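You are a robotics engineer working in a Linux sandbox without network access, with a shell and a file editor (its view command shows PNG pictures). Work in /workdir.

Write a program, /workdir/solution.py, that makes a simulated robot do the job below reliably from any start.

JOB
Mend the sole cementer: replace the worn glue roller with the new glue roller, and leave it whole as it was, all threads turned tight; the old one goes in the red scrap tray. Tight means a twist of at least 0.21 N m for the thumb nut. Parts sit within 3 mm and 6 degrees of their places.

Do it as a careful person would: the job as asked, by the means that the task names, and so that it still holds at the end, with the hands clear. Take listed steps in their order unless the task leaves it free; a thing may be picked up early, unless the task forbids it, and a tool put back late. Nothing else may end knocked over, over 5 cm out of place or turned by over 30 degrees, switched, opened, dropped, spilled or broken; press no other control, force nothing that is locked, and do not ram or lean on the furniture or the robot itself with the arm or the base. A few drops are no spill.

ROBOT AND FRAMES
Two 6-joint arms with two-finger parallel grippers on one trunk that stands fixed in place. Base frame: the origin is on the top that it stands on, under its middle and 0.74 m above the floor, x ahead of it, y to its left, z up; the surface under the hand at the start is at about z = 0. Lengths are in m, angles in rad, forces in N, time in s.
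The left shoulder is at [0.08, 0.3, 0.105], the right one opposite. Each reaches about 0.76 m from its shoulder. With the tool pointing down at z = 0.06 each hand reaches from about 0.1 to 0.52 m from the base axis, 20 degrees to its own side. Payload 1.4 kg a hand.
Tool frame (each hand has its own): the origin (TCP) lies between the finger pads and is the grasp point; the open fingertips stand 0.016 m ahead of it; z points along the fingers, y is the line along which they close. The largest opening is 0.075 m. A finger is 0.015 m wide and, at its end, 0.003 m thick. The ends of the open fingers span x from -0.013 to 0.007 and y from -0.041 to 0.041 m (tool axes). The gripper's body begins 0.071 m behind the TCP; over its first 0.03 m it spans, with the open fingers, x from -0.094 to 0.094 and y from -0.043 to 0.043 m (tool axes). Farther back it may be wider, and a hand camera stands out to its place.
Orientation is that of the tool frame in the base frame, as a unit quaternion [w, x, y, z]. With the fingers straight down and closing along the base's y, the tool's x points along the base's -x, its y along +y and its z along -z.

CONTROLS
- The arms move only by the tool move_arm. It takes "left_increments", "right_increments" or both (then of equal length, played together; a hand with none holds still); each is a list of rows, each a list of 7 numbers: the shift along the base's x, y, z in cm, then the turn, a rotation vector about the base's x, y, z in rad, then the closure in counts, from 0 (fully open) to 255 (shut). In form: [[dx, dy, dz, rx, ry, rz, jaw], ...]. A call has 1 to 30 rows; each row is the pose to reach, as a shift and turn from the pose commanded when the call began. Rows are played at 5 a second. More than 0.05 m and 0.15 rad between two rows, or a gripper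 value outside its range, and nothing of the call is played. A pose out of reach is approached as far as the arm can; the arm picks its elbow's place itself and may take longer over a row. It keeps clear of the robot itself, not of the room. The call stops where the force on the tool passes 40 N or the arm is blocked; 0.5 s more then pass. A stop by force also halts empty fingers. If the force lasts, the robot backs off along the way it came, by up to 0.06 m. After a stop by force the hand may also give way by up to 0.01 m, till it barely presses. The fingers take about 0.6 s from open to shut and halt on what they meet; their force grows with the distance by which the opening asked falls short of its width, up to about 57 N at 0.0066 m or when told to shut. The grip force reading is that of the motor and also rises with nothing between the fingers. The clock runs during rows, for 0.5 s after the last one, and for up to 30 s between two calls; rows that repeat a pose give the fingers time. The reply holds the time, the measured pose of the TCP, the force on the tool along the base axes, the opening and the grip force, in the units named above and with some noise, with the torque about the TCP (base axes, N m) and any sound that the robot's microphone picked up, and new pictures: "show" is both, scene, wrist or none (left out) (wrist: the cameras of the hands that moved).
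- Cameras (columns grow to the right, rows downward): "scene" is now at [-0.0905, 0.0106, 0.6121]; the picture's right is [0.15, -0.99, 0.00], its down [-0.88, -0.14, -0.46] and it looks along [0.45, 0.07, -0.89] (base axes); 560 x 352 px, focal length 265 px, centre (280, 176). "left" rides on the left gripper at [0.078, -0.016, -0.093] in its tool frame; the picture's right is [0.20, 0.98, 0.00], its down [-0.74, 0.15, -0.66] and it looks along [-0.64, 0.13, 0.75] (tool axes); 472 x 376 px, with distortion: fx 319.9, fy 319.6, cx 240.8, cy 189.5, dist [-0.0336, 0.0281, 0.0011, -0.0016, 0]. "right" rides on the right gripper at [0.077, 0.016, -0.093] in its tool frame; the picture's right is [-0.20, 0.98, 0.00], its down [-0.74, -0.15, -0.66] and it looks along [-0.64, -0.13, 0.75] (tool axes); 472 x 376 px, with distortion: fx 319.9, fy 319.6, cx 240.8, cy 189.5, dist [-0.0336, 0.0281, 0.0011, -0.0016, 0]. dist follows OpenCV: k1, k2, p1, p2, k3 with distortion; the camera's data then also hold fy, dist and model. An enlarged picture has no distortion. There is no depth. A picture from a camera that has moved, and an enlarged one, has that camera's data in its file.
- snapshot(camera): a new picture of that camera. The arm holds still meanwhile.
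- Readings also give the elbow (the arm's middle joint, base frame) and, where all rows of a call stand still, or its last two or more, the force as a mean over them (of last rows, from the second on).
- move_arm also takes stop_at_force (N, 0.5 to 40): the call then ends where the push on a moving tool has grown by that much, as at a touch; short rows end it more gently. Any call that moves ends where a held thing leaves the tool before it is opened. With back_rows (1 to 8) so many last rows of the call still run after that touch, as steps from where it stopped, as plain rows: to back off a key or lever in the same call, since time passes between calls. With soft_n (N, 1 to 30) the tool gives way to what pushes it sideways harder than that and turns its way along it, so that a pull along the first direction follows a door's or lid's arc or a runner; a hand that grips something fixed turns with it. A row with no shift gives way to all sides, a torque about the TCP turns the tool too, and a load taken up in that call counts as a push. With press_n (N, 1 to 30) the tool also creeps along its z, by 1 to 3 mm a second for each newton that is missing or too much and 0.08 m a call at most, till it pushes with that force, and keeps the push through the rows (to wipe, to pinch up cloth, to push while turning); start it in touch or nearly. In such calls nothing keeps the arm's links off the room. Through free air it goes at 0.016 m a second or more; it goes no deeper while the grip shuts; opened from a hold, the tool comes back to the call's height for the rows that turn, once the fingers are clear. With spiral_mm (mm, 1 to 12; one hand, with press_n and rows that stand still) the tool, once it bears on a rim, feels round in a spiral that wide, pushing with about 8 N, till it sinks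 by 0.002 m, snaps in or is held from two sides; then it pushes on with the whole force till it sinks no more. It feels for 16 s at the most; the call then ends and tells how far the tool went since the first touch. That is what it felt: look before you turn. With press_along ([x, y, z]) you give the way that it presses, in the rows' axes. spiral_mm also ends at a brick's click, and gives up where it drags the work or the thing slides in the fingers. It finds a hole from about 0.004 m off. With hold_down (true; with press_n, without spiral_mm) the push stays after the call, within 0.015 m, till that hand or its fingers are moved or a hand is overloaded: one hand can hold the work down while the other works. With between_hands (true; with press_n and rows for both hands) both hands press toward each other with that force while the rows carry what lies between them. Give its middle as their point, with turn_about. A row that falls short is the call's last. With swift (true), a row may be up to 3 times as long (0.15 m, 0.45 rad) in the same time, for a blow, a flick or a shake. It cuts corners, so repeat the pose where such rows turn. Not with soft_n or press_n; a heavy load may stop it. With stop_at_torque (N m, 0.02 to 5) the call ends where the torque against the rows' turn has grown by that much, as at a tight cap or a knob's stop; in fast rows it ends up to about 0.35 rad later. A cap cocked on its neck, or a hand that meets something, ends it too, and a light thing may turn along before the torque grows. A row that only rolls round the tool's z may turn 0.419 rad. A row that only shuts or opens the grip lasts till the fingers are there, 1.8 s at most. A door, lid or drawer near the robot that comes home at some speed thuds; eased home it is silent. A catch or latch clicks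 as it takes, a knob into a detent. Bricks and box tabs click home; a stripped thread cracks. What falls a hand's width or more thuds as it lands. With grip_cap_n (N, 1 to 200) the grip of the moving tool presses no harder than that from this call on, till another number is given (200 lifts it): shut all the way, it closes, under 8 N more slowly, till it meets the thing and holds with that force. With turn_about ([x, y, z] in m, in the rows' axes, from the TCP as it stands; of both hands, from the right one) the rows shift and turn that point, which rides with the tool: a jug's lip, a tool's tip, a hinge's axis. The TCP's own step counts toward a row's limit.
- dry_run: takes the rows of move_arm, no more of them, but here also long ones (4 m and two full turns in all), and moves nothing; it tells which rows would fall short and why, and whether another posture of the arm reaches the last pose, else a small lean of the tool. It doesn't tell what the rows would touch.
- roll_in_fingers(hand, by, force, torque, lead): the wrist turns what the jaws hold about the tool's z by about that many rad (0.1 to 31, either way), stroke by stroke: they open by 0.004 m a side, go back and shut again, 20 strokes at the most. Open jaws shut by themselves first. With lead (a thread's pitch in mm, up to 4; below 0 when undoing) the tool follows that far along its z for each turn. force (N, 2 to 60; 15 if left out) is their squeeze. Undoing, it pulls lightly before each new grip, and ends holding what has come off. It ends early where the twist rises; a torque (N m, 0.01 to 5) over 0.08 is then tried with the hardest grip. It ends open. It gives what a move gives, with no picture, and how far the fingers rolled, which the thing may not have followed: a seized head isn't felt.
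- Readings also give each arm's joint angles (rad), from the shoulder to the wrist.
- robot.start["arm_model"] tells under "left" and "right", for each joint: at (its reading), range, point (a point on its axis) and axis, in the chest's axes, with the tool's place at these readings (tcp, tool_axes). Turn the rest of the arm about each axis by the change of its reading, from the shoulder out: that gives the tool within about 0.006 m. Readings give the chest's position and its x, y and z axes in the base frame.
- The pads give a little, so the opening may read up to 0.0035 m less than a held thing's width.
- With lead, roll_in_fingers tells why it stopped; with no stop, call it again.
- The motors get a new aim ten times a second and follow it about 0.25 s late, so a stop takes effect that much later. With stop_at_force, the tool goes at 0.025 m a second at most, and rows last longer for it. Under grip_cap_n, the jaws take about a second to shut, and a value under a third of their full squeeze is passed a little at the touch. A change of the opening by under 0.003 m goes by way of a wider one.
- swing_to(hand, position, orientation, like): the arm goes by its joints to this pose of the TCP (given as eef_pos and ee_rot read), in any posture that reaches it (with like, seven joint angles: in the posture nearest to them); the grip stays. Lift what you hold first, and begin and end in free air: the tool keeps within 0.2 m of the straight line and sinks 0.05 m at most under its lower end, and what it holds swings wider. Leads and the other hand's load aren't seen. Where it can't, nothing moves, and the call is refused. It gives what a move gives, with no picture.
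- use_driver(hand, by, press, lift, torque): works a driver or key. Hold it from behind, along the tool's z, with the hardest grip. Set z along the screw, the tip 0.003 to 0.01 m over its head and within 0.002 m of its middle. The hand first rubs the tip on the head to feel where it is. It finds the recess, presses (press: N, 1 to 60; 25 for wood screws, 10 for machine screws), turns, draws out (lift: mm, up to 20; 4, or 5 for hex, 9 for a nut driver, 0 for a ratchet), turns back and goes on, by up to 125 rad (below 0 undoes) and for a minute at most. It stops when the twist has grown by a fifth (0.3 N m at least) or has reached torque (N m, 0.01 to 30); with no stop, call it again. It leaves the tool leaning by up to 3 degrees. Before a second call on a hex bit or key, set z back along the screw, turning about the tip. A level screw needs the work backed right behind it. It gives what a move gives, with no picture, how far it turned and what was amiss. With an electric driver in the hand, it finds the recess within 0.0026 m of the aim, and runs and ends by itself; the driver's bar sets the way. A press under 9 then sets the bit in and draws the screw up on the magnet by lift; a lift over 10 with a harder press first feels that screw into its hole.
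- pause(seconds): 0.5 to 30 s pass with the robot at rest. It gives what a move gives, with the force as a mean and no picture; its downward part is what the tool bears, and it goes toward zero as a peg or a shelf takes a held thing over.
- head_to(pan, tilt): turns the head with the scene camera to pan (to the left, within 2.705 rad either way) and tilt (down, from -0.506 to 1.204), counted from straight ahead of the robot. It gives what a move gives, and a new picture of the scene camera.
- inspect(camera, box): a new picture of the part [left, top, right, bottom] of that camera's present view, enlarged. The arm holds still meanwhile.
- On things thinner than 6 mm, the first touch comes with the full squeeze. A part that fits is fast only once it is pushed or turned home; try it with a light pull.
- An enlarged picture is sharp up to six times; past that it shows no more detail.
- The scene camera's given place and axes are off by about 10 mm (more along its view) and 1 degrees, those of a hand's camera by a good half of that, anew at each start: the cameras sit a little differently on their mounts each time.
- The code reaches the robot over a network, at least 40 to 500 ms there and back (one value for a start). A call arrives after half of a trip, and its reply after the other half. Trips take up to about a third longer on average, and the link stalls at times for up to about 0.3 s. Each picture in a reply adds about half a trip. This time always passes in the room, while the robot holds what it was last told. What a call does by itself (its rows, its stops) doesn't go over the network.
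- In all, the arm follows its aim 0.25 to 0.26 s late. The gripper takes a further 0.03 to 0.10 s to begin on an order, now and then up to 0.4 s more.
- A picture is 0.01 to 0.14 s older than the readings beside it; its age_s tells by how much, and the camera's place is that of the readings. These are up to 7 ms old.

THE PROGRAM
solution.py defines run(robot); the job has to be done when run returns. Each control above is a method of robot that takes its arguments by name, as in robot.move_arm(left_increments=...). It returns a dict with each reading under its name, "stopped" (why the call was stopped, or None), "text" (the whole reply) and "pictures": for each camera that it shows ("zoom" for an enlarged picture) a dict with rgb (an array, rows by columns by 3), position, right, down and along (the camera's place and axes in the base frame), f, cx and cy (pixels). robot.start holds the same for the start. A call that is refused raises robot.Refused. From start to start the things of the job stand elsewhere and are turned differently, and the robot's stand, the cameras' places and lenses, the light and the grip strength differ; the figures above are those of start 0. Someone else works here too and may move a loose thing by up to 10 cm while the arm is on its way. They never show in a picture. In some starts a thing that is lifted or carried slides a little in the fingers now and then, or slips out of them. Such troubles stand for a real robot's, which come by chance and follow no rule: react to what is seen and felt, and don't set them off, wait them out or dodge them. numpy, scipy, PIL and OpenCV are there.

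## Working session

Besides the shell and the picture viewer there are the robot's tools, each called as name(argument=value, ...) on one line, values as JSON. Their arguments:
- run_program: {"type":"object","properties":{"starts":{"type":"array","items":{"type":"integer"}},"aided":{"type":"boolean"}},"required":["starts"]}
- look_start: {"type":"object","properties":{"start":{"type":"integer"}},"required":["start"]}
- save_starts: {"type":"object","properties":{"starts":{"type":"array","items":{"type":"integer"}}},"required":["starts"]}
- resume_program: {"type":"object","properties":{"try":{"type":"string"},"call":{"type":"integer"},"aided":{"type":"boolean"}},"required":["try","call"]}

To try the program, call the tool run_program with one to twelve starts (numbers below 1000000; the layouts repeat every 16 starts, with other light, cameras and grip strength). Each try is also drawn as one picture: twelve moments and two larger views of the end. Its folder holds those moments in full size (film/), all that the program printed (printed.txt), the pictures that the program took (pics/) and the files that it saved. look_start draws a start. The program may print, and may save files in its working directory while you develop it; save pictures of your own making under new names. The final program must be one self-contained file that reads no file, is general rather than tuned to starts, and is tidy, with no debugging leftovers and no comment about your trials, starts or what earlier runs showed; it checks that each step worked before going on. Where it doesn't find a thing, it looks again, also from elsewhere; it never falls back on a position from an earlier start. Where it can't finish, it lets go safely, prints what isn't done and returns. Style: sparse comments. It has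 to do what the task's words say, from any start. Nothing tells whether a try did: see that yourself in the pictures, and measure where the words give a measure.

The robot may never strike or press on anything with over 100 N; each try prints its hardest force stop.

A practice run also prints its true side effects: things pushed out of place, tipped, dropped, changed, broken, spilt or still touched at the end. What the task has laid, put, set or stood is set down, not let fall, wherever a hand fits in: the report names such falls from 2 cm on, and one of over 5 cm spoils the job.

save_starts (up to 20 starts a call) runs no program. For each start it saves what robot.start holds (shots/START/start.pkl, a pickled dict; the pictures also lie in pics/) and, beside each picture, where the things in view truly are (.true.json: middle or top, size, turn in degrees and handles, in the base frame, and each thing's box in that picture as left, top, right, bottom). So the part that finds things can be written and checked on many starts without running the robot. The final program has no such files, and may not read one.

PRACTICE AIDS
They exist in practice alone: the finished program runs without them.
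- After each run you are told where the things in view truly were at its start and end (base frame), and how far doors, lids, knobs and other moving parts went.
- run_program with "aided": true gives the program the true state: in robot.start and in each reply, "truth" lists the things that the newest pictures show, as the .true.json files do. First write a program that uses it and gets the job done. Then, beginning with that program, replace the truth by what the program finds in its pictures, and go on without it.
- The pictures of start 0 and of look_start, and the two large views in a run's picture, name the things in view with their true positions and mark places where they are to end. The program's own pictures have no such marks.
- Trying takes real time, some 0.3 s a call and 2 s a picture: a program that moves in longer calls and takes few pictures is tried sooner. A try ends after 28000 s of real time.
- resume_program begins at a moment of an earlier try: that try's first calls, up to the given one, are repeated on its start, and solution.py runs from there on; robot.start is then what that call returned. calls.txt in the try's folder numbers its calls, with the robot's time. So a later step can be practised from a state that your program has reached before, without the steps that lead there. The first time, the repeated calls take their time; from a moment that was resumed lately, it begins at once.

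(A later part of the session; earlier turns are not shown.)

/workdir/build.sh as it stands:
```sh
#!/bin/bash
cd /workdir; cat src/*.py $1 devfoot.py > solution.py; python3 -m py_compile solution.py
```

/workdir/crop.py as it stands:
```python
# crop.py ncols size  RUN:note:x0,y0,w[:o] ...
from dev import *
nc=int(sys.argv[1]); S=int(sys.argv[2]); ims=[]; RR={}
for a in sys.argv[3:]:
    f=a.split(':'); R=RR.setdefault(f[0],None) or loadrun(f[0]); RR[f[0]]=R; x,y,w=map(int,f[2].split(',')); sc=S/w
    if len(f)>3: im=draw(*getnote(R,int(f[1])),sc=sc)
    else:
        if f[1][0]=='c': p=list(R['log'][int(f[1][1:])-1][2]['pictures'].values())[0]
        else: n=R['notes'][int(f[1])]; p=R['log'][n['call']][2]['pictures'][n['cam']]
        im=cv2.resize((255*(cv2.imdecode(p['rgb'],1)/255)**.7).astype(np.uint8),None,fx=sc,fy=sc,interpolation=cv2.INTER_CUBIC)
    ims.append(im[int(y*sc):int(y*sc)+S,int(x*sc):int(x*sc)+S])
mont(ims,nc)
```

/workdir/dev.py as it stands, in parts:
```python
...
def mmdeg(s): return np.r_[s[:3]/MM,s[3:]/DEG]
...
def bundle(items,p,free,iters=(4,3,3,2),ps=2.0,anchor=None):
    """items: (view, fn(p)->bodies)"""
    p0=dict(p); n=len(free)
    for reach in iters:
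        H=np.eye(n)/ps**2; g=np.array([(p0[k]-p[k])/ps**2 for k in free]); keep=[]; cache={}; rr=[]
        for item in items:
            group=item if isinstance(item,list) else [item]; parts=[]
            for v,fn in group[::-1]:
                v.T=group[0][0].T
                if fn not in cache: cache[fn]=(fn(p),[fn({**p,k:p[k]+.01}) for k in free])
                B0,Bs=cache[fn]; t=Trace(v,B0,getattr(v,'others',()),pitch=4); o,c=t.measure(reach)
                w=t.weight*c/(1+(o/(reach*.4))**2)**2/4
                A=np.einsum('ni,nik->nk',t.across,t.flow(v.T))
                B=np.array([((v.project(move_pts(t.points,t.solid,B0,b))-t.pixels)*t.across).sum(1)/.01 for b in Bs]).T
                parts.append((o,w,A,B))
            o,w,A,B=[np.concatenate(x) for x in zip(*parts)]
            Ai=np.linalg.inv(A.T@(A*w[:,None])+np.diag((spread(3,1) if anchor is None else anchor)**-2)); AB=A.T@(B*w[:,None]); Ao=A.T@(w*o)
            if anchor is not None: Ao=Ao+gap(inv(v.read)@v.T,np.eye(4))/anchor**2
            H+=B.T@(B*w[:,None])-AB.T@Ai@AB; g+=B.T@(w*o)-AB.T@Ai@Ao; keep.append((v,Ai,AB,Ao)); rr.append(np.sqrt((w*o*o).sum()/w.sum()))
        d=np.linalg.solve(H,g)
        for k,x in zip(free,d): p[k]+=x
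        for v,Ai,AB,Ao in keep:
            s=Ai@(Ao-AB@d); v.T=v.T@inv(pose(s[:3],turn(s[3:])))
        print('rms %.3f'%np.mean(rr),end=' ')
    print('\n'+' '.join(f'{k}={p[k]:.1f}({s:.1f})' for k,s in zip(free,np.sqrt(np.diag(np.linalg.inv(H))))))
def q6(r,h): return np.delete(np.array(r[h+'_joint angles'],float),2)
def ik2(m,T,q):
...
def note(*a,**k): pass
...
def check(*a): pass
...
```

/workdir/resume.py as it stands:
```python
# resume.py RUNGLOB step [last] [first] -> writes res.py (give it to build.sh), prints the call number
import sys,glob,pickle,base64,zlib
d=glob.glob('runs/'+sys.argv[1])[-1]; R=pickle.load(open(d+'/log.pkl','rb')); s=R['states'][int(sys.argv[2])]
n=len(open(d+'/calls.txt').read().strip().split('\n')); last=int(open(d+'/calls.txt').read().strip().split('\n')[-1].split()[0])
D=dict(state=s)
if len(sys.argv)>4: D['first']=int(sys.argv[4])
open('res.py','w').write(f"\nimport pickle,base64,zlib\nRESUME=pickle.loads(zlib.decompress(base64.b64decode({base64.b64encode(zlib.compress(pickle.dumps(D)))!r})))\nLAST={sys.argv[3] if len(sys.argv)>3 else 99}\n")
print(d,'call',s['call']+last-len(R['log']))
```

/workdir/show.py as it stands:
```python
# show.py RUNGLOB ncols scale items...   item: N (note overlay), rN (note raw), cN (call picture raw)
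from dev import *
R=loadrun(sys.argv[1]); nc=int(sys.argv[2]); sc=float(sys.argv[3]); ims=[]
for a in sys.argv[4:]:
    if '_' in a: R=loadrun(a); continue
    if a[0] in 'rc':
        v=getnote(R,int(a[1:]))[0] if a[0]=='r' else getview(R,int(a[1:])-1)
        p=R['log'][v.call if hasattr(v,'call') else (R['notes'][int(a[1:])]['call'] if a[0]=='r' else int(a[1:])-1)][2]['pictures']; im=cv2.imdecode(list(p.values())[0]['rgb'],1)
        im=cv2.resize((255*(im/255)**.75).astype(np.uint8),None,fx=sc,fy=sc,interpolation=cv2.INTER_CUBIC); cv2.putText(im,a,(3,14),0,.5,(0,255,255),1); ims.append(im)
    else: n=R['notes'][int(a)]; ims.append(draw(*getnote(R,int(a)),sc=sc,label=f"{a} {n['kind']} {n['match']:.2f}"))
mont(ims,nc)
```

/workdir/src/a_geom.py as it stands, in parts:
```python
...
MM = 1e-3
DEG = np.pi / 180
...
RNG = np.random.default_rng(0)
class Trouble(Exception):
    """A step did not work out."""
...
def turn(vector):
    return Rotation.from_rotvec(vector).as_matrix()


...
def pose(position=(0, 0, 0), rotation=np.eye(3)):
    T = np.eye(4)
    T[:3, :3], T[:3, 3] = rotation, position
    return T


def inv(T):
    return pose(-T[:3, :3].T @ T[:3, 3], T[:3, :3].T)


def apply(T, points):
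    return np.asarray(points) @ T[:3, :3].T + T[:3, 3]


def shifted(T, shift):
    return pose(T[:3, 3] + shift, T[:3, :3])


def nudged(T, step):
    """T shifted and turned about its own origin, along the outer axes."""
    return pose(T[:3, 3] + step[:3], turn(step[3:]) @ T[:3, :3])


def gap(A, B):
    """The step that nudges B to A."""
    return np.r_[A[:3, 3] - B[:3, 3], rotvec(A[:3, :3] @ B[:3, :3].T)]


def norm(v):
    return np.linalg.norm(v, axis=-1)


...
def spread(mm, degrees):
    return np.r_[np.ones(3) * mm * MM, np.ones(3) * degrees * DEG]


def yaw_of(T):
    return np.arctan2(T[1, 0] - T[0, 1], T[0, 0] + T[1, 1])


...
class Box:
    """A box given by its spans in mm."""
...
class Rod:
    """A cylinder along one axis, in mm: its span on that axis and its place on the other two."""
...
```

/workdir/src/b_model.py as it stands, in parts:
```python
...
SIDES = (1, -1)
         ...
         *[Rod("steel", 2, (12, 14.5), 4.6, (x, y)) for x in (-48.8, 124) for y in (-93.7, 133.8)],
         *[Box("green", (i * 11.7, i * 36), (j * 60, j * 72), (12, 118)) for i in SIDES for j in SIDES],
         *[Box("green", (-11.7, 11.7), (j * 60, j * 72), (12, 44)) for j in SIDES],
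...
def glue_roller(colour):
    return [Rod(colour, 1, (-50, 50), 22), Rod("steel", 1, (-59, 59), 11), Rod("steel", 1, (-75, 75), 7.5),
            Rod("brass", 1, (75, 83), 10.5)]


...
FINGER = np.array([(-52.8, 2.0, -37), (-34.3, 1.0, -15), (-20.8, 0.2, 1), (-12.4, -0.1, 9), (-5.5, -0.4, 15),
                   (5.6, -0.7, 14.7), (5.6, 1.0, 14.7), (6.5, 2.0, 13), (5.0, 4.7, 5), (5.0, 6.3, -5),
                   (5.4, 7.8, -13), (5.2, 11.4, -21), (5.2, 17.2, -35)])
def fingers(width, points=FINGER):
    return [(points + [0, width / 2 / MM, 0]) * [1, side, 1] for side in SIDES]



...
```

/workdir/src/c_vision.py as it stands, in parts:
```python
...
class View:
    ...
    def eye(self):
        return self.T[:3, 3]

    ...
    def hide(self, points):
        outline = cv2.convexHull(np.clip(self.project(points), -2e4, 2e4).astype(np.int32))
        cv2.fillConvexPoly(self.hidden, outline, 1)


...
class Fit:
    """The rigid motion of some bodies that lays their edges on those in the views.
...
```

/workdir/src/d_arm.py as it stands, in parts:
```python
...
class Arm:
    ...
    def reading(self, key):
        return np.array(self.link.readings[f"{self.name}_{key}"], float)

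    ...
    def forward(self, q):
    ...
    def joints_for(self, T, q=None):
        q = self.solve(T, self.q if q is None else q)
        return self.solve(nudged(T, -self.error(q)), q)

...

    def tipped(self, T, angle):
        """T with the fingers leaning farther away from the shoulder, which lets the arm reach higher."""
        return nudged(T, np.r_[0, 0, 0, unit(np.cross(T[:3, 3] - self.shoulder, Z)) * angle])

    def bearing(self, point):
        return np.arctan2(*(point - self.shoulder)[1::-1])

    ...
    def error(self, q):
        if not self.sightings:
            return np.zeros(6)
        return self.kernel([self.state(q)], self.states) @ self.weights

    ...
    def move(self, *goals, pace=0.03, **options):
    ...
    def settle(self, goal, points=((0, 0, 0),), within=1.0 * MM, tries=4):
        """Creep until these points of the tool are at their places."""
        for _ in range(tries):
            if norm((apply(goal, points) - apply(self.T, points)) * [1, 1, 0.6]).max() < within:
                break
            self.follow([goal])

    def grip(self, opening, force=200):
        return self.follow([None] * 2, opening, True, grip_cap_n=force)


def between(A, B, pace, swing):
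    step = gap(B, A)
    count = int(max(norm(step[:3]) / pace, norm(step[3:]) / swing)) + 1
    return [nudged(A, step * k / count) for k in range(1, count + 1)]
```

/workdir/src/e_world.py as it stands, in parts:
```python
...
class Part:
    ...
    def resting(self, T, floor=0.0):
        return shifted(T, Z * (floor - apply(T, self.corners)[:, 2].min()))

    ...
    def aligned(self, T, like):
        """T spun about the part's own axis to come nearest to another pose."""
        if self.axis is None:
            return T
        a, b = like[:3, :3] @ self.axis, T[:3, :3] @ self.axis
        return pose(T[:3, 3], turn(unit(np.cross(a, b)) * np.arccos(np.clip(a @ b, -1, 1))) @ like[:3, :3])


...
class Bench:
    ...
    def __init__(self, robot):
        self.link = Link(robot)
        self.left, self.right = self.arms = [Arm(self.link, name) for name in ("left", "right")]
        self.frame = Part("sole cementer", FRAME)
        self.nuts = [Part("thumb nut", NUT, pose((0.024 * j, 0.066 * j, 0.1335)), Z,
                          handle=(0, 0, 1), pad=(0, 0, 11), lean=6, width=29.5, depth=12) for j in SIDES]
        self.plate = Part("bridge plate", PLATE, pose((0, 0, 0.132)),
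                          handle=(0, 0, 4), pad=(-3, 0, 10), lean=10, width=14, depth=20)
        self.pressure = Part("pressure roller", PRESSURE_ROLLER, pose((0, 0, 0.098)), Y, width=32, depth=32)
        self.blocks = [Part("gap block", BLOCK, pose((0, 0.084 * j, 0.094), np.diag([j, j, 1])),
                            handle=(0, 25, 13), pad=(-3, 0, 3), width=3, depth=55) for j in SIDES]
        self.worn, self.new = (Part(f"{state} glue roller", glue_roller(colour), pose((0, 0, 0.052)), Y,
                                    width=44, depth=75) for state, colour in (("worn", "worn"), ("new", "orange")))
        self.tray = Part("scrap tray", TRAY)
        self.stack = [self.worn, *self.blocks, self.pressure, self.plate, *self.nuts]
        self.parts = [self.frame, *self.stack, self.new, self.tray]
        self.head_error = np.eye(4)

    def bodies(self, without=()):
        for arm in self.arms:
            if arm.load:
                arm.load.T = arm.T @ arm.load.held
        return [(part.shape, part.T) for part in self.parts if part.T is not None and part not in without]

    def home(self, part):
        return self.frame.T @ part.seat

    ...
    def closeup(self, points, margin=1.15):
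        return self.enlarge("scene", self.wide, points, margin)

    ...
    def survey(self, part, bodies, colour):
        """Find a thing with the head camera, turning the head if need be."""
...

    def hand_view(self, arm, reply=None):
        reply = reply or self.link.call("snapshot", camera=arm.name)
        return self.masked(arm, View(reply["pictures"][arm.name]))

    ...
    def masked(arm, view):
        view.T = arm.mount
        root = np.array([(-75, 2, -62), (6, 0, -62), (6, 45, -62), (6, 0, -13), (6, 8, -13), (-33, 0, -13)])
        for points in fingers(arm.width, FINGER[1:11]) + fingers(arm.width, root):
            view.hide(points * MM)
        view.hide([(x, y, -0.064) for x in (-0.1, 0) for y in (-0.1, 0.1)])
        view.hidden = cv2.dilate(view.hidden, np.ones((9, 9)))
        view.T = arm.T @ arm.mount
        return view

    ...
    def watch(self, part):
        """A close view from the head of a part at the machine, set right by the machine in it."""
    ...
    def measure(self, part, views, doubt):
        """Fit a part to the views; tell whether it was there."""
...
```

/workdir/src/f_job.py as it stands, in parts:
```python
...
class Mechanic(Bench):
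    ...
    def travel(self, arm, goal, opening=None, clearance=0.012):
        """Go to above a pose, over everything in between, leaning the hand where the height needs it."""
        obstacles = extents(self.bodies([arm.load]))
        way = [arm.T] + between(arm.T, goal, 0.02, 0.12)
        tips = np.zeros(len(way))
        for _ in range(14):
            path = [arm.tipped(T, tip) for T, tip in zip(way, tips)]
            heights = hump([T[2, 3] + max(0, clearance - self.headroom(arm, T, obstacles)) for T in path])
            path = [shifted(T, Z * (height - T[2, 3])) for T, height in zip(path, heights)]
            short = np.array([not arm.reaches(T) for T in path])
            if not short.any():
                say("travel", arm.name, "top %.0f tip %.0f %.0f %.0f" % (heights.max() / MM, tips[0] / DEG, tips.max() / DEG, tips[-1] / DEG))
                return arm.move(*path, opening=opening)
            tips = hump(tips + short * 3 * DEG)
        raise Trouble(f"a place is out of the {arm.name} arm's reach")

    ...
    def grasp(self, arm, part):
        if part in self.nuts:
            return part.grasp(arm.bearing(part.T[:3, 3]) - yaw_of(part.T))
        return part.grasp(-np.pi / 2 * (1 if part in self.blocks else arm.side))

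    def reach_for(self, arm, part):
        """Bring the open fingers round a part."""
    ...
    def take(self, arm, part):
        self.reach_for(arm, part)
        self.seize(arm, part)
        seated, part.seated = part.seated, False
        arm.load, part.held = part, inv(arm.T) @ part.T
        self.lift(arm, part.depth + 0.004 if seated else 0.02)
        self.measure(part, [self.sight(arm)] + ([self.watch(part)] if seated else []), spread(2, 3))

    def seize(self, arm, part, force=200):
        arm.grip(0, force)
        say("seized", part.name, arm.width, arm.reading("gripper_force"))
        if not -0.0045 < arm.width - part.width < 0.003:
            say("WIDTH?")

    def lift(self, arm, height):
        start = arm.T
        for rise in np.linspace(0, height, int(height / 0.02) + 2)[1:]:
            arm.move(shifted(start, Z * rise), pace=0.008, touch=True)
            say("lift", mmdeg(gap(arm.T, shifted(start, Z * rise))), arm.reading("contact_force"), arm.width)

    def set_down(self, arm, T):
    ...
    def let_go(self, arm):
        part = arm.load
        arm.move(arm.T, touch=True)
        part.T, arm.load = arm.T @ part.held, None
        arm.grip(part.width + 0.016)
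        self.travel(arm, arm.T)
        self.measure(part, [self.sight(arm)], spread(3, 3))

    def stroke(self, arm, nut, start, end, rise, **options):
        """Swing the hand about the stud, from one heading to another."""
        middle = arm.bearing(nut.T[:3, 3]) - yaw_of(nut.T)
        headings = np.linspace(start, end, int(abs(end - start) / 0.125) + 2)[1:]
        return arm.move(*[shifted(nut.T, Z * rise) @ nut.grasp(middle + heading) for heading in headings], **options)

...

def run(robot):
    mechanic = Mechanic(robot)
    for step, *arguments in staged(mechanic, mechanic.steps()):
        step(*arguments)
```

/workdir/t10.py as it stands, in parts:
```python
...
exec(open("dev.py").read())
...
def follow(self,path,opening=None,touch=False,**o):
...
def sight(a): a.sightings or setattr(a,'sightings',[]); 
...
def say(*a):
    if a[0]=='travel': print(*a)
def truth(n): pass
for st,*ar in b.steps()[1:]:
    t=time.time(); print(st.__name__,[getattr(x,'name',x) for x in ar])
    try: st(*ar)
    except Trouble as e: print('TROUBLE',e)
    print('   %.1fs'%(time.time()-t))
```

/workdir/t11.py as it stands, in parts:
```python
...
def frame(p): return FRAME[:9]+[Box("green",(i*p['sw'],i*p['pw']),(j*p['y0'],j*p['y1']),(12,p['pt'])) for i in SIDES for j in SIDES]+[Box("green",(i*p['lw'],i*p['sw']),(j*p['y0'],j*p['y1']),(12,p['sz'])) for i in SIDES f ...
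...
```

View /workdir/tmp/a.png

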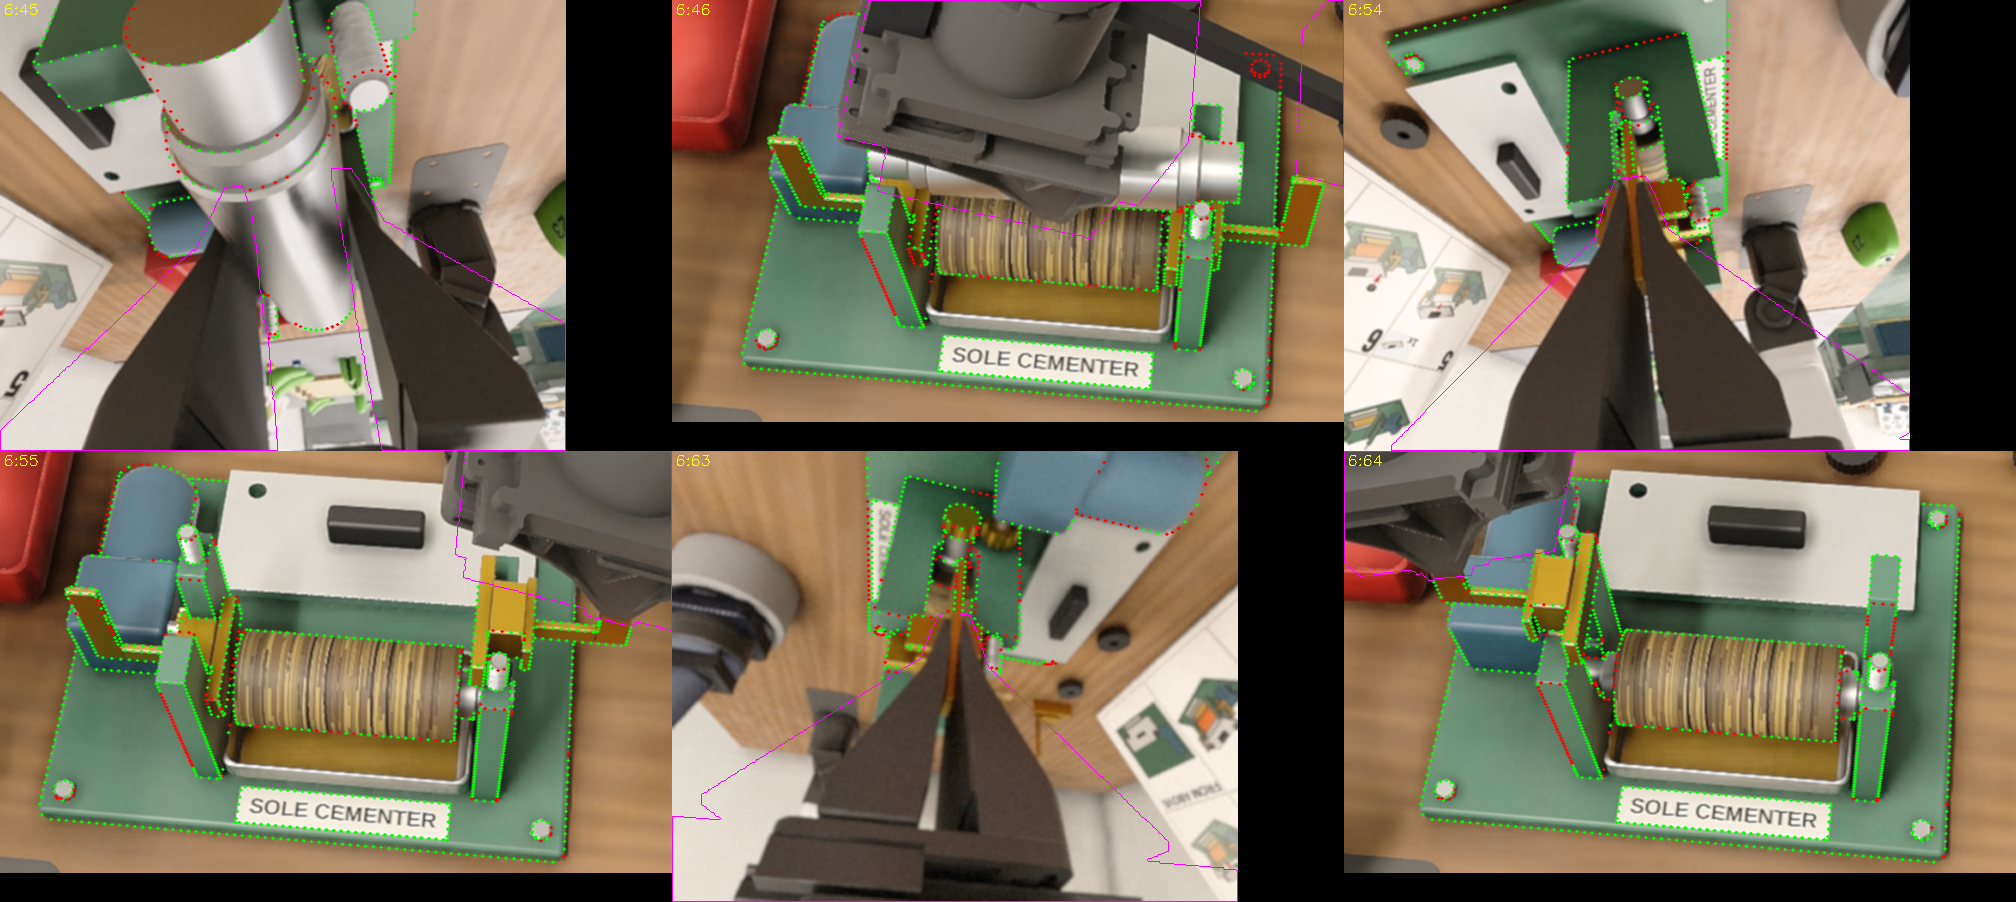

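```bash
cd /workdir
python3 - <<'E'
s=open('src/b_model.py').read()
old=s[s.index('         *[Box("green", (i * 11.7'):s.index('TRAY =')]
new='''         *[Box("green", (i * 12.5, i * 36), (j * 60, j * 72), (12, 118)) for i in SIDES for j in SIDES],
         *[Box("green", (i * 8.5, i * 12.5), (j * 60, j * 72), (12, 64)) for i in SIDES for j in SIDES],
         *[Box("green", (-8.5, 8.5), (j * 60, j * 72), (12, 44)) for j in SIDES],
         *[Rod("plate", 2, (118, 136.6), 3.9, (24 * j, 66 * j)) for j in SIDES]]
PLATE = [Box("plate", (-36, 36), (-82, 82), (-14, -6)), Box("black", (-7, 7), (-25, 25), (-8, 14), bevel=3)]
NUT = [Rod("black", 2, (-3, 7.5), 14.8), Rod("black", 2, (-7.5, -3), 8, traced=False)]
BLOCK = [Box("brass", (-26, 26), (-31, -25.3), (-30, -11.3)),
         Box("brass", (-11.6, 11.6), (-25.3, -11), (-30, -8.3)),
         Box("brass", (-16.8, 16.8), (-11, -7.8), (-30, -13.3)),
         Box("brass", (-1.5, 1.5), (-7.8, 18.5), (-30, -20.5)),
         Box("brass", (-1.5, 1.5), (18.5, 31), (-30, 30))]
PRESSURE_ROLLER = [Rod("plate", 1, (-52.3, 52.3), 17), Rod("plate", 1, (-59, 59), 14), Rod("plate", 1, (-75, 75), 12)]
'''
s=s.replace(old,new)
s=s.replace('''Rod("steel", 1, (-59, 59), 11), Rod("steel", 1, (-75, 75), 7.5),
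            Rod("brass", 1, (75, 83), 10.5)]''','''Rod("steel", 1, (-58.5, 58.5), 11), Rod("steel", 1, (-75, 75), 8),
            Rod("brass", 1, (75, 83), 10.3)]''')
open('src/b_model.py','w').write(s)

s=open('src/e_world.py').read()
s=s.replace("width=29.5, depth=12","width=29.5, depth=11").replace("width=14, depth=20","width=14, depth=19").replace("width=32, depth=32","width=34, depth=28").replace("width=3, depth=55","width=3, depth=54").replace("width=44, depth=75","width=44, depth=20")
s=s.replace('''        for points in fingers(arm.width, FINGER[1:11]) + fingers(arm.width, root):
            view.hide(points * MM)
''','''        for piece in (FINGER[3:9], FINGER[[1, 3, 8, 10]], FINGER[[0, 1, 10, 11]], FINGER[[0, 11, 12]], root):
            for points in fingers(arm.width, np.r_[piece, piece * [1, 0, 1]]):
                view.hide(points * MM)
''').replace("root = np.array([(-75, 2, -62), (6, 0, -62), (6, 45, -62), (6, 0, -13), (6, 8, -13), (-33, 0, -13)])","root = np.r_[FINGER[[0, 12]], [(-75, 2, -62), (6, 45, -62)]]").replace("np.ones((9, 9))","np.ones((7, 7))")
s=s.replace('''    def hand_view(self''','''    def locate(self, part, colour):
        """Find a loose thing with the head camera and tell from close by which way round it lies."""
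        lie = part.resting(np.eye(4))
        T = self.survey(part, [(part.shape, lie)], colour) @ lie
        view = self.closeup(apply(T, part.corners), 1.5)
        guesses = [T, T @ pose(rotation=turn(Z * np.pi))]
        fits = [Fit([view], [(part.shape, T)], T, spread([6, 8, 6], [6, 1, 5]), self.bodies([part])) for T in guesses]
        for fit, T in zip(fits, guesses):
            note("locate", part.name, fit.match, fit.motion @ T, view, [(part.shape, fit.motion @ T)])
        fit, T = max(zip(fits, guesses), key=lambda pair: pair[0].match)
        part.T = fit.motion @ T
        check(self, part)

    def hand_view(self''')
open('src/e_world.py','w').write(s)

s=open('src/f_job.py').read()
s=s.replace('''        way = [arm.T] + between(arm.T, goal, 0.02, 0.12)
''','''        way = arm.sweep(goal)
''')
s=s.replace('''        return part.grasp(-np.pi / 2 * (1 if part in self.blocks else arm.side))
''','''        return part.grasp(-np.pi / 2 * (1 if part in self.blocks else arm.side))
''')
old=s[s.index("    def stroke(self"):s.index("def run(robot)")]
new='''    def lag(self, arm, goal):
        """How far the highest corner of the load has stayed above its place."""
        corners = apply(arm.load.held, arm.load.corners)
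        return (apply(arm.T, corners) - apply(goal, corners))[:, 2].max()

    def wiggle(self, arm, goal, radius):
        angles = np.arange(1, 19) * np.pi / 3
        path = [nudged(goal, np.r_[np.cos(a), np.sin(a), 0, 0, 0, 3 * np.sin(1.5 * a)] * radius * a / angles[-1])
                for a in angles]
        arm.move(*path, goal, touch=True)

    def line_up(self, arm):
        """Hold the load just above the way into its seat; give the tool's pose for the seat."""
        part = arm.load
        self.travel(arm, self.home(part) @ inv(part.held))
        self.measure(part, [self.sight(arm), self.watch(part)], spread(3, 4))
        hover = shifted(self.home(part) @ inv(part.held), Z * (part.depth + 0.007))
        arm.settle(shifted(hover, Z * (arm.T[2, 3] - hover[2, 3] - 0.004)), apply(part.held, part.corners), 2 * MM)
        arm.move(hover, pace=0.01)
        self.measure(part, [self.sight(arm), self.watch(part)], spread(1, 1))
        return self.home(part) @ inv(part.held)

    def insert(self, arm):
        part = arm.load
        for attempt in range(12):
            if attempt % 4 == 0:
                seat = self.line_up(arm)
            aim = shifted(seat, np.r_[RNG.normal(0, 0.1 * attempt * MM, 2), 0])
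            arm.move(shifted(aim, Z * (part.depth + 0.003)), pace=0.004)
            arm.settle(shifted(aim, Z * (part.depth + 0.0025)), apply(part.held, part.corners))
            say("hover", mmdeg(gap(arm.T @ part.held, self.home(part))))
            if self.push(arm, shifted(aim, Z * (part.depth - 0.008)), 0.005):
                break
        else:
            raise Trouble(f"the {part.name} does not go into its place")
        for height in np.linspace(part.depth - 0.008, -0.003, int(part.depth / 0.015) + 2)[1:]:
            if not self.push(arm, shifted(seat, Z * height), 0.0055):
                raise Trouble(f"the {part.name} jams")
        self.let_go(arm)
        self.measure(part, [self.sight(arm), self.watch(part)], spread(2, 2))
        part.seated = True

    def push(self, arm, goal, allowed):
        arm.move(goal, pace=0.004, touch=True)
        say("push %.1f" % (self.lag(arm, goal) / MM), mmdeg(gap(arm.T @ arm.load.held, self.home(arm.load))), arm.reading("contact_force"))
        if self.lag(arm, goal) > allowed:
            self.wiggle(arm, shifted(goal, Z * (self.lag(arm, goal) - 0.004)), 0.004)
            arm.move(goal, pace=0.004, touch=True)
            say("wiggled %.1f" % (self.lag(arm, goal) / MM), mmdeg(gap(arm.T @ arm.load.held, self.home(arm.load))), arm.reading("contact_force"))
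        return self.lag(arm, goal) <= allowed

    def stroke(self, arm, nut, end, rise=0.0, step=0.125, **options):
        """Swing the hand about the stud to a heading, counted from the arm's own bearing."""
        grasp = self.grasp(arm, nut)
        if arm.load:
            grasp = inv(nut.aligned(nut.held, inv(grasp)))
        T = shifted(self.home(nut), Z * (nut.slack + rise))
        start = yaw_of(arm.T @ inv(T @ grasp))
        headings = np.linspace(start, end, int(abs(end - start) / step) + 2)[1:]
        return arm.follow([T @ pose(rotation=turn(Z * heading)) @ grasp for heading in headings], **options)

    def comes_off(self, arm, nut, heading):
        """Pull lightly at a gripped nut."""
        level = arm.T[2, 3]
        self.stroke(arm, nut, heading, 0.008, touch=True)
        say("pull %.1f" % ((arm.T[2, 3] - level) / MM), arm.width, arm.reading("contact_force"))
        return (arm.T @ nut.held)[2, 3] - self.home(nut)[2, 3] - nut.slack > 0.005

    def unscrew(self, arm, nut):
        self.reach_for(arm, nut)
        swing, nut.slack = 88 * DEG, 0
        for count in range(40):
            self.stroke(arm, nut, -swing, step=0.25, swift=True)
            if count % 4 == 0:
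                self.sight(arm)
                self.stroke(arm, nut, -swing)
            self.seize(arm, nut, 25)
            nut.held = inv(arm.T) @ shifted(self.home(nut), Z * nut.slack)
            self.stroke(arm, nut, swing, 0.002, touch=True)
            nut.slack = min(nut.slack + 0.95 * self.PITCH * swing / np.pi, 0.0075)
            if count >= 10:
                if self.comes_off(arm, nut, swing):
                    break
                self.stroke(arm, nut, swing, touch=True)
            arm.grip(0.042)
        say("strokes", count + 1)
        nut.seated, arm.load = False, nut
        nut.held = nut.aligned(nut.held, inv(self.grasp(arm, nut)))

    def screw_on(self, arm):
        nut = arm.load
        swing = 88 * DEG
        nut.T = self.home(nut)
        nut.held = nut.aligned(nut.held, inv(self.grasp(arm, nut)))
        for attempt in range(5):
            seat = self.line_up(arm)
            nut.slack = 0.0075
            arm.settle(shifted(seat, Z * (nut.depth + 0.0025)), [nut.pad])
            say("hover", mmdeg(gap(arm.T @ nut.held, self.home(nut))))
            self.push(arm, shifted(seat, Z * (nut.slack - 0.002)), 0.0035)
            self.sight(arm); check(self, nut)
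            self.stroke(arm, nut, swing, -0.002, touch=True)
            say("backed", mmdeg(gap(arm.T @ nut.held, self.home(nut))))
            self.stroke(arm, nut, -swing, -0.003, touch=True)
            say("turned", mmdeg(gap(arm.T @ nut.held, self.home(nut))), arm.reading("ft_torque") * 100)
            self.sight(arm); check(self, nut)
            if not self.comes_off(arm, nut, -swing):
                break
        else:
            raise Trouble("the thumb nut does not take the thread")
        self.stroke(arm, nut, -swing, touch=True)
        arm.load, nut.T = None, self.home(nut)
        for count in range(15):
            nut.slack = max(nut.slack - 0.95 * self.PITCH * swing / np.pi, 0)
            nut.T = shifted(self.home(nut), Z * nut.slack)
            arm.grip(0.042)
            self.stroke(arm, nut, swing, step=0.25, swift=True)
            if count % 4 == 0 or count > 9:
                self.sight(arm); check(self, nut)
                self.stroke(arm, nut, swing)
            self.seize(arm, nut, 15)
            for end in ([-swing] if count < 10 else np.linspace(swing, -swing, 13)[1:]):
                self.stroke(arm, nut, end, -0.001, touch=True)
                say(count, "%.0f %.1f" % (end / DEG, (yaw_of(arm.T @ inv(nut.T @ self.grasp(arm, nut))) - end) / DEG), arm.reading("ft_torque") * 100, arm.width)
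            if arm.reading("ft_torque")[2] > 0.25:
                break
        self.sight(arm); check(self, nut)
        arm.grip(0.042)
        self.stroke(arm, nut, 0, step=0.25, swift=True)
        nut.seated = True

    def park(self, arm, part, x, y, floor=0):
        (self.unscrew if part in self.nuts else self.take)(arm, part)
        self.set_down(arm, part.resting(self.frame.T @ pose((x * MM, y * MM, 0), part.seat[:3, :3]), floor * MM))

    def scrap(self, arm, part):
        self.take(arm, part)
        self.lift(arm, 0.07)
        self.locate(self.tray, "red")
        ways = [part.resting(pose(self.tray.T[:3, 3], turn(Z * (yaw_of(self.tray.T) + flip))), 0.004) for flip in (0, np.pi)]
        T = min(ways, key=lambda T: abs(arm.joints_for(T @ inv(part.held), arm.zero)[5]))
        self.travel(arm, shifted(T @ inv(part.held), Z * 0.04))
        before = self.tray.T
        self.measure(self.tray, [self.sight(arm)], spread([10, 10, 3], [1, 1, 5]))
        self.set_down(arm, self.tray.T @ inv(before) @ T)

    def mount(self, arm, part):
        self.take(arm, part)
        (self.screw_on if part in self.nuts else self.insert)(arm)

    def steps(self):
        left, right = self.arms
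        return [(self.locate_machine,), (self.get_bearings, left), (self.park, left, self.nuts[0], 170, -50), (self.rest, left),
                (self.get_bearings, right), (self.park, right, self.nuts[1], 170, -145), (self.rest, right),
                (self.park, left, self.plate, 100, -2, 12), (self.rest, left),
                (self.park, right, self.pressure, 0, -235), (self.park, right, self.blocks[1], 172, -235), (self.rest, right),
                (self.park, left, self.blocks[0], 172, 40),
                (self.scrap, left, self.worn), (self.rest, left), (self.locate, self.new, "orange"), (self.mount, right, self.new),
                (self.mount, right, self.blocks[1]), (self.rest, right), (self.mount, left, self.blocks[0]), (self.rest, left),
                (self.mount, right, self.pressure), (self.rest, right), (self.mount, left, self.plate),
                (self.mount, left, self.nuts[0]), (self.rest, left), (self.mount, right, self.nuts[1]), (self.rest, right)]


'''
s=s.replace(old,new)
open('src/f_job.py','w').write(s)

s=open('src/d_arm.py').read()
s=s.replace('''    def tipped(self''','''    def sweep(self, goal):
        """Poses from here to a goal as the joints would go, at an evenly changing height."""
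        start, end = self.T, self.joints_for(goal, self.zero)
        count = int(max(abs(end - self.q).max() / 0.12, norm(gap(goal, start)[:3]) / 0.02)) + 2
        way = [nudged(self.forward(q)[0], self.error(q)) for q in np.linspace(self.q, end, count)]
        return [shifted(T, Z * (z - T[2, 3])) for T, z in zip(way, np.linspace(start[2, 3], goal[2, 3], count))]

    def tipped(self''')
open('src/d_arm.py','w').write(s)
E
cat >> t10.py <<'E'
E
python3 - <<'E'
s=open('/workdir/t10.py').read()
s=s.replace("for st,*ar in","b.locate=lambda *a:None; b.tray.T=pose((.226,.383,0),turn(Z*-27*DEG))\nfor st,*ar in").replace("    print('   %.1fs'%(time.time()-t))\n","").replace("print(*a)","print(*a[2:],end='; ')").replace("print(st.__name__","print('\\n',st.__name__").replace("for x in ar])","for x in ar],end=' ')")
open('/workdir/t10.py','w').write(s)
E
python3 t10.py | tail -18 | cut -c1-300
```

```text
  UNREACHABLE right [0.15 0.   0.15] [ 1.33  0.13  1.57  1.52  1.5  -2.41]
  UNREACHABLE right [0.15 0.   0.15] [ 1.33  0.12  1.58  1.53  1.51 -2.54]
  UNREACHABLE right [0.15 0.   0.15] [ 1.32  0.12  1.58  1.53  1.52 -2.67]
  UNREACHABLE right [0.15 0.   0.15] [ 1.31  0.11  1.59  1.54  1.54 -2.8 ]
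  UNREACHABLE right [0.15 0.01 0.15] [ 1.3   0.11  1.59  1.54  1.55 -2.93]
  UNREACHABLE right [0.15 0.01 0.15] [ 1.29  0.11  1.59  1.54  1.56 -3.07]
  UNREACHABLE right [0.15 0.01 0.15] [ 1.3   0.11  1.59  1.54  1.55 -2.93]
  UNREACHABLE right [0.15 0.   0.15] [ 1.31  0.11  1.59  1.53  1.54 -2.8 ]
  UNREACHABLE right [0.15 0.   0.15] [ 1.32  0.12  1.59  1.53  1.52 -2.67]
  UNREACHABLE right [0.15 0.   0.15] [ 1.33  0.12  1.58  1.52  1.51 -2.54]
  UNREACHABLE right [0.15 0.   0.15] [ 1.33  0.13  1.58  1.52  1.5  -2.41]
  UNREACHABLE right [0.15 0.   0.15] [ 1.34  0.13  1.57  1.51  1.49 -2.28]
  UNREACHABLE right [0.15 0.   0.15] [ 1.35  0.14  1.56  1.5   1.48 -2.15]
  UNREACHABLE right [0.15 0.   0.15] [ 1.35  0.15  1.55  1.49  1.48 -2.02]
  UNREACHABLE right [0.15 0.   0.15] [ 1.36  0.15  1.55  1.48  1.47 -1.89]
top 168 tip 0 0 0; TROUBLE the thumb nut does not take the thread

 rest ['right'] top 170 tip 3 3 0; 
```

```bash
cd /workdir && python3 - <<'E'
s=open('src/f_job.py').read()
s=s.replace('''        if part in self.nuts:
            return part.grasp(arm.bearing(part.T[:3, 3]) - yaw_of(part.T))
''','')
s=s.replace('''    def unscrew(self, arm, nut):
''','''    def orient(self, arm, nut):
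        """Give the nut's seat the spin at which the wrist is in the middle of its range."""
        spin = arm.bearing(self.home(nut)[:3, 3]) + arm.side * np.pi / 2 - yaw_of(self.frame.T)
        nut.seat = pose(nut.seat[:3, 3], turn(Z * spin))

    def unscrew(self, arm, nut):
        self.orient(arm, nut)
        nut.T = self.home(nut)
''')
s=s.replace('''        nut.T = self.home(nut)
        nut.held = nut.aligned(nut.held, inv(self.grasp(arm, nut)))
        for attempt''','''        self.orient(arm, nut)
        for attempt''')
s=s.replace("pose((x * MM, y * MM, 0), part.seat[:3, :3])","pose((x * MM, y * MM, 0), part.aligned(part.seat, np.eye(4))[:3, :3])")
open('src/f_job.py','w').write(s)
E
python3 t10.py | cut -c1-300 | uniq | tail -60 | grep -v '^$'; python3 resume.py 011_start6 13; ./build.sh res.py
```

```text
 get_bearings ['left'] top 208 tip 0 3 0; top 208 tip 0 0 0; top 203 tip 0 3 3; TROUBLE the left hand's camera does not find the machine
 park ['left', 'thumb nut', 170, -50] top 200 tip 0 0 0; top 168 tip 3 3 0; top 41 tip 0 0 0; 
 rest ['left'] top 170 tip 0 0 0; 
 get_bearings ['right'] top 209 tip 0 3 0; top 209 tip 0 3 3; top 207 tip 0 6 6; TROUBLE the right hand's camera does not find the machine
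 park ['right', 'thumb nut', 170, -145] top 207 tip 0 0 0; top 168 tip 3 3 0; top 29 tip 0 0 0; 
 rest ['right'] top 170 tip 0 0 0; 
 park ['left', 'bridge plate', 100, -2, 12] top 175 tip 0 0 0; top 176 tip 0 0 0; top 45 tip 0 0 0; 
 rest ['left'] top 170 tip 0 0 0; 
 park ['right', 'pressure roller', 0, -235] top 170 tip 0 0 0; top 167 tip 0 0 0; top 39 tip 0 0 0; 
 park ['right', 'gap block', 172, -235] top 146 tip 0 0 0; top 194 tip 0 0 0; top 65 tip 0 0 0; 
 rest ['right'] top 170 tip 0 0 0; 
 park ['left', 'gap block', 172, 40] top 170 tip 0 0 0; top 193 tip 0 0 0; top 65 tip 0 0 0; 
 scrap ['left', 'worn glue roller'] top 131 tip 0 0 0; top 174 tip 0 0 0; top 70 tip 0 0 0; top 64 tip 0 0 0; 
 rest ['left'] top 170 tip 0 0 0; 
 <lambda> ['new glue roller', 'orange'] 
 mount ['right', 'new glue roller'] top 170 tip 0 0 0; top 87 tip 0 0 0; top 160 tip 0 0 0; top 131 tip 0 0 0; 
 mount ['right', 'gap block'] top 148 tip 0 0 0; top 65 tip 0 0 0; top 193 tip 0 0 0; top 150 tip 0 0 0; 
 rest ['right'] top 170 tip 0 0 0; 
 mount ['left', 'gap block'] top 170 tip 0 0 0; top 65 tip 0 0 0; top 194 tip 0 0 0; top 150 tip 0 0 0; 
 rest ['left'] top 170 tip 0 0 0; 
 mount ['right', 'pressure roller'] top 170 tip 0 0 0; top 39 tip 0 0 0; top 167 tip 0 0 0; top 141 tip 0 0 0; 
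 rest ['right'] top 170 tip 0 0 0; 
 mount ['left', 'bridge plate'] top 170 tip 0 0 0; top 45 tip 0 0 0; top 176 tip 0 0 0; top 172 tip 0 0 0; 
 mount ['left', 'thumb nut'] top 172 tip 0 0 0; top 41 tip 0 0 0; top 168 tip 0 0 0; top 168 tip 3 3 0; top 168 tip 3 3 0; top 168 tip 3 3 0; top 168 tip 3 3 0; TROUBLE the thumb nut does not take the thread
 rest ['left'] top 170 tip 3 3 0; 
 mount ['right', 'thumb nut'] top 170 tip 0 0 0; top 29 tip 0 0 0; top 168 tip 0 0 0; top 168 tip 3 3 0; top 168 tip 3 3 0; top 168 tip 3 3 0; top 168 tip 3 3 0; TROUBLE the thumb nut does not take the thread
 rest ['right'] top 170 tip 3 3 0; 
runs/011_start6 call 318
```

```bash
cd /workdir && sed -i 's/self.lift(arm, part.depth + 0.004 if seated else 0.02)/self.lift(arm, part.depth + 0.004 if seated else 0.05 if part is self.new else 0.015)/' src/f_job.py && ./build.sh res.py
```

```text
(no output)
```

resume_program(try="011_start6", call=318, aided=true)

```text
start 6: the program ran to its end; ended at 682 s after 71 calls; force stops 0; side effects: gr roller is still touched; picture: runs/012_start6/film.png
truly, at the start (base frame, m): new glue roller middle [0.269, -0.206, 0.03], turned -90.0 degrees; bridge plate middle [0.175, 0.07, 0.132], turned -90.0 degrees; gap block middle [0.175, -0.014, 0.094], turned -90.0 degrees; gap block middle [0.175, 0.154, 0.094], turned 90.0 degrees; thumb nut middle [0.151, 0.004, 0.134], turned -90.0 degrees; thumb nut middle [0.199, 0.136, 0.134], turned -90.0 degrees; worn glue roller middle [0.175, 0.074, 0.052], turned -90.0 degrees; red scrap tray top [0.281, 0.352, 0.004], turned -88.0 degrees; scrap tray middle [0.281, 0.352, 0.018], turned -88.0 degrees; leaflet middle [0.499, 0.072, 0.133], turned -86.0 degrees; heel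 block middle [-0.05, 0.29, 0.032], turned 179.0 degrees
truly, at the end (base frame, m): new glue roller middle [0.175, 0.074, 0.055], turned -90.0 degrees; pressure roller middle [0.173, -0.164, 0.017], turned -91.0 degrees; bridge plate middle [0.275, 0.069, 0.026], turned -90.0 degrees; thumb nut middle [0.343, 0.025, 0.008], turned -72.0 degrees; worn glue roller middle [0.286, 0.356, 0.026], turned 92.0 degrees; red scrap tray top [0.281, 0.352, 0.004], turned -88.0 degrees; scrap tray middle [0.281, 0.352, 0.018], turned -88.0 degrees; leaflet middle [0.499, 0.072, 0.133], turned -86.0 degrees; heel block middle [-0.05, 0.29, 0.032], turned 179.0 degrees
CRASH
```

```bash
cd /workdir; cat > lg.sh <<'E'
#!/bin/bash
# lg.sh RUN [exclude-regex]
grep -v "${2:-travel\| watch }" runs/$1/log.txt | cut -c1-190 | sed 's/  */ /g; s/\[ /[/g; s/ \]/]/g; s/true yaw.tilt//' | awk '{k=$0; sub(/#[0-9]+/,"",k); if(k!=p) print; p=k}'
E
chmod +x lg.sh; ./lg.sh 012_start6
```

```text
[1] ===== step 13 t=597.7 ['scrap', 'left', 'worn glue roller']
[3] #0 sight left n=192 w=1.3 sd=0.5 0.71 [0.3 0.8 -0.6 0.2 -0.1 -0.1]
[5] #1 sight left n=136 w=1.3 sd=0.2 0.61 [-0.3 -0.1 -0.3 0.2 0.1 -0.3]
[9] seized worn glue roller 0.0434 57.8
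[10] lift [-0.3 0.4 -9. 0.4 -0.1 -0.1] [0.8 -0.1 -8.5] 0.0434
[11] lift [-0.4 0.3 -8.2 0.4 0.1 0.1] [-0.3 -2.5 -5.8] 0.0434
[12] #2 sight left n=114 w=1.3 sd=0.3 0.62 [-0.5 0.5 -0.5 0.1 0.1 -0.1]
[13] #3 measure worn glue roller n=37 0.48 [-0. 0.3 1.1 -0.5 0. 0.3]
[13] check worn glue roller at [174.1 75.1 68.3] rot [-0. 0.2 0.3] err [0.1 0.1 -0.7]  -90.0 0
[14] lift [-0.8 1.3 -6.7 0.6 0.2 0.2] [-0.8 2.1 -6.5] 0.0434
[15] lift [-0.5 1.5 -7.9 0.7 0.2 -0.2] [1.1 -0.5 -5.3] 0.0434
[16] lift [-0.5 1.2 -7.4 1. 0.2 0.4] [0.9 0.3 -6.3] 0.0434
[17] lift [-2.1 5.5 -8.7 1.8 0.7 0.2] [-0.2 0.1 -5.] 0.0434
[18] #5 survey scrap tray 0.65 [258.6 347.9 1.1 -0.1 -0. 2.3]
[19] #6 locate scrap tray 0.76 [266. 359.3 -15. 1.7 1.9 4.]
[19] #7 locate scrap tray 0.73 [265.5 359. -14.5 -3. 2.3 -175.9]
[19] check scrap tray at [290.6 360.2 2.4] rot [1.7 1.9 3.] err [9.6 8.2 -15.6]  -88.0 0
[22] #8 sight left n=0 w=3 sd=10.5 0.00 [-0. -0. -0. 0. 0. 0.]
[22] #9 measure scrap tray n=69 0.92 [-9.2 2.7 13.4 -1. 0.5 -1.3]
[22] check scrap tray at [281.8 362.4 16.2] rot [0.7 2.4 1.8] err [0.8 10.4 -1.8]  -88.0 0
[24] #10 sight left n=0 w=3 sd=10.8 0.00 [-0. -0. -0. 0. 0. 0.]
[24] #11 measure worn glue roller n=57 0.56 [-0.2 0.2 0.2 0.3 -0. -0.]
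[24] check worn glue roller at [277.6 359.1 43.8] rot [-2.6 -1.2 -177.4] err [-0.4 4.1 1.8]  93.0 2
[26] down 0.003 [-1.7 -0.1 -6.4 -0.1 -0.1 0.4] [-2.1 -1.1 -2.8]
[27] down 0.006 [0.6 0.2 -8.5 -0. -0.1 0.4] [2.3 2. -2.3]
[28] down 0.009000000000000001 [-1. -0.1 -11.5 -0.1 0.2 -0.4] [1.7 0.5 0.3]
[29] down 0.012 [-0.6 0.3 -11.9 0. 0. 0.2] [-0.6 -0.2 2.1]
[30] down 0.015 [-0.6 0.1 -12.6 -0. -0. 0.2] [-0.5 -0.4 2.9]
[31] down 0.018 [-0.5 0.2 -13.3 0. -0.1 0.2] [-0.4 1.6 6.8]
[35] #12 sight left n=0 w=3 sd=10.2 0.00 [-0. -0. -0. 0. 0. 0.]
[35] #13 measure worn glue roller n=25 0.78 [-4.5 0.5 -0.5 -2.2 0. -0.1]
[35] check worn glue roller at [285.4 359.4 26.5] rot [-0.6 2.1 -178.2] err [-0.6 3.4 0.5]  92.0 12
[35] ===== step 14 t=635.6 ['rest', 'left']
[36] ===== step 15 t=639.3 ['locate', 'new glue roller', 'orange']
[37] #14 survey new glue roller 0.68 [261.3 -215.3 -0.4 -0.1 0. 0.2]
[38] #15 locate new glue roller 0.77 [256.8 -212.9 27.8 -0.8 -0. 0.6]
[38] #16 locate new glue roller 0.66 [257.8 -214. 26.2 -0. -0.4 -179.1]
[38] check new glue roller at [270.8 -207.2 27.8] rot [-0.8 0. -0.5] err [1.8 -1.2 -2.2]  -90.0 7
[38] ===== step 16 t=639.3 ['mount', 'right', 'new glue roller']
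[40] #17 sight right n=54 w=1.3 sd=1.7 0.66 [2.1 2.6 3.9 0.5 -0.7 -0.1]
[40] #18 measure new glue roller n=26 0.65 [-0.1 3.6 3. 1.9 0. 1.6]
[40] check new glue roller at [270.6 -203.6 30.9] rot [1.1 0. 1.1] err [1.6 2.4 0.9]  -90.0 7
[42] #19 sight right n=90 w=1.3 sd=1.4 0.61 [-0.7 0.5 0.6 -0.1 0.2 -0.]
[42] #20 measure new glue roller n=25 0.64 [-0.5 0.3 0.1 0.1 -0. -0.1]
[42] check new glue roller at [270.1 -203.3 31.] rot [1.2 0. 1.] err [1.1 2.7 1.]  -90.0 7
[44] #21 sight right n=37 w=3 sd=3.4 0.70 [-0.3 0.8 1.6 0.2 -0. 0.1]
[48] seized new glue roller 0.0434 58.1
[49] lift [-4.1 -1. -4.2 -0.3 0.5 -0.2] [-1.4 -0.7 -4.5] 0.0434
[50] lift [-3.3 -0.9 -4.6 -0.5 0.9 -0.4] [0.1 0. -4.7] 0.0434
[51] lift [-3.9 -1.3 -4.8 -0.4 0.7 -0.1] [-2.1 0.6 -6.5] 0.0434
[52] #22 sight right n=33 w=3 sd=4.0 0.61 [-0.6 0.4 0.4 -0.1 -0.1 0.1]
[52] #23 measure new glue roller n=73 0.74 [-0.8 -2.2 -0.5 -1.6 -0. -0.9]
[52] check new glue roller at [265.5 -206.7 75.5] rot [-0.9 0.7 0.] err [0.5 1.3 1.5]  -90.0 6
[54] #24 sight right n=60 w=1.3 sd=1.1 0.83 [0.7 -0.5 -0.2 -0.1 -0.1 0.1]
[55] #25 measure new glue roller n=113 0.70 [0.1 -0.3 0.1 -0.1 0. 0.1]
[55] check new glue roller at [173.8 70.3 161.4] rot [-2.5 0.4 -0.2] err [-0.2 0.3 0.4]  -90.0 7
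[60] #27 sight right n=98 w=1.3 sd=0.2 0.54 [-0.7 -0.5 -1.5 -0.1 0.1 0.5]
[61] #28 measure new glue roller n=65 0.71 [-0.1 0.3 -0. 0.2 -0. -0.1]
[61] check new glue roller at [171. 73. 78.] rot [0.7 0.2 0.] err [0. 0. -0.]  -90.0 7
[66] hover [-0.7 0.7 20. -0.2 0. -0.3]
[67] push 0.7 [-0.8 0.5 12.6 0. -0. -0.2] [0.6 2.2 -1.8]
[68] push 1.9 [-0.7 -0.3 6.2 0.1 -0.1 -0.2] [0.4 0.4 -2.1]
[69] push 7.1 [-0.9 -0.8 3.7 0.2 -0.2 -0.2] [-1.1 -2.1 3.3]
[71] wiggled 6.7 [-0.8 -0.2 3.1 0.4 -0.2 -0.1] [0.4 -2.4 2.7]
[71] Traceback (most recent call last):
 File "solution.py", line 1232, in run
 try: _run(Spy(robot))
 ~~~~^^^^^^^^^^^^
 File "solution.py", line 1166, in run
 step(*arguments)
 ~~~~^^^^^^^^^^^^
 File "solution.py", line 1148, in mount
 (self.screw_on if part in self.nuts else self.insert)(arm)
 ~~~~~~~~~~~~~~~~~~~~~~~~~~~~~~~~~~~~~~~~~~~~~~~~~~~~~^^^^^
 File "solution.py", line 1031, in insert
 raise Trouble(f"the {part.name} jams")
<run_path>.Trouble: the new glue roller jams

[71] real 115 cpu 8
```

```bash
cd /workdir && python3 show.py 012_start6 3 1.1 r1 r4 27 r29 15 13 6 9 20
```

```text
(no output)
```

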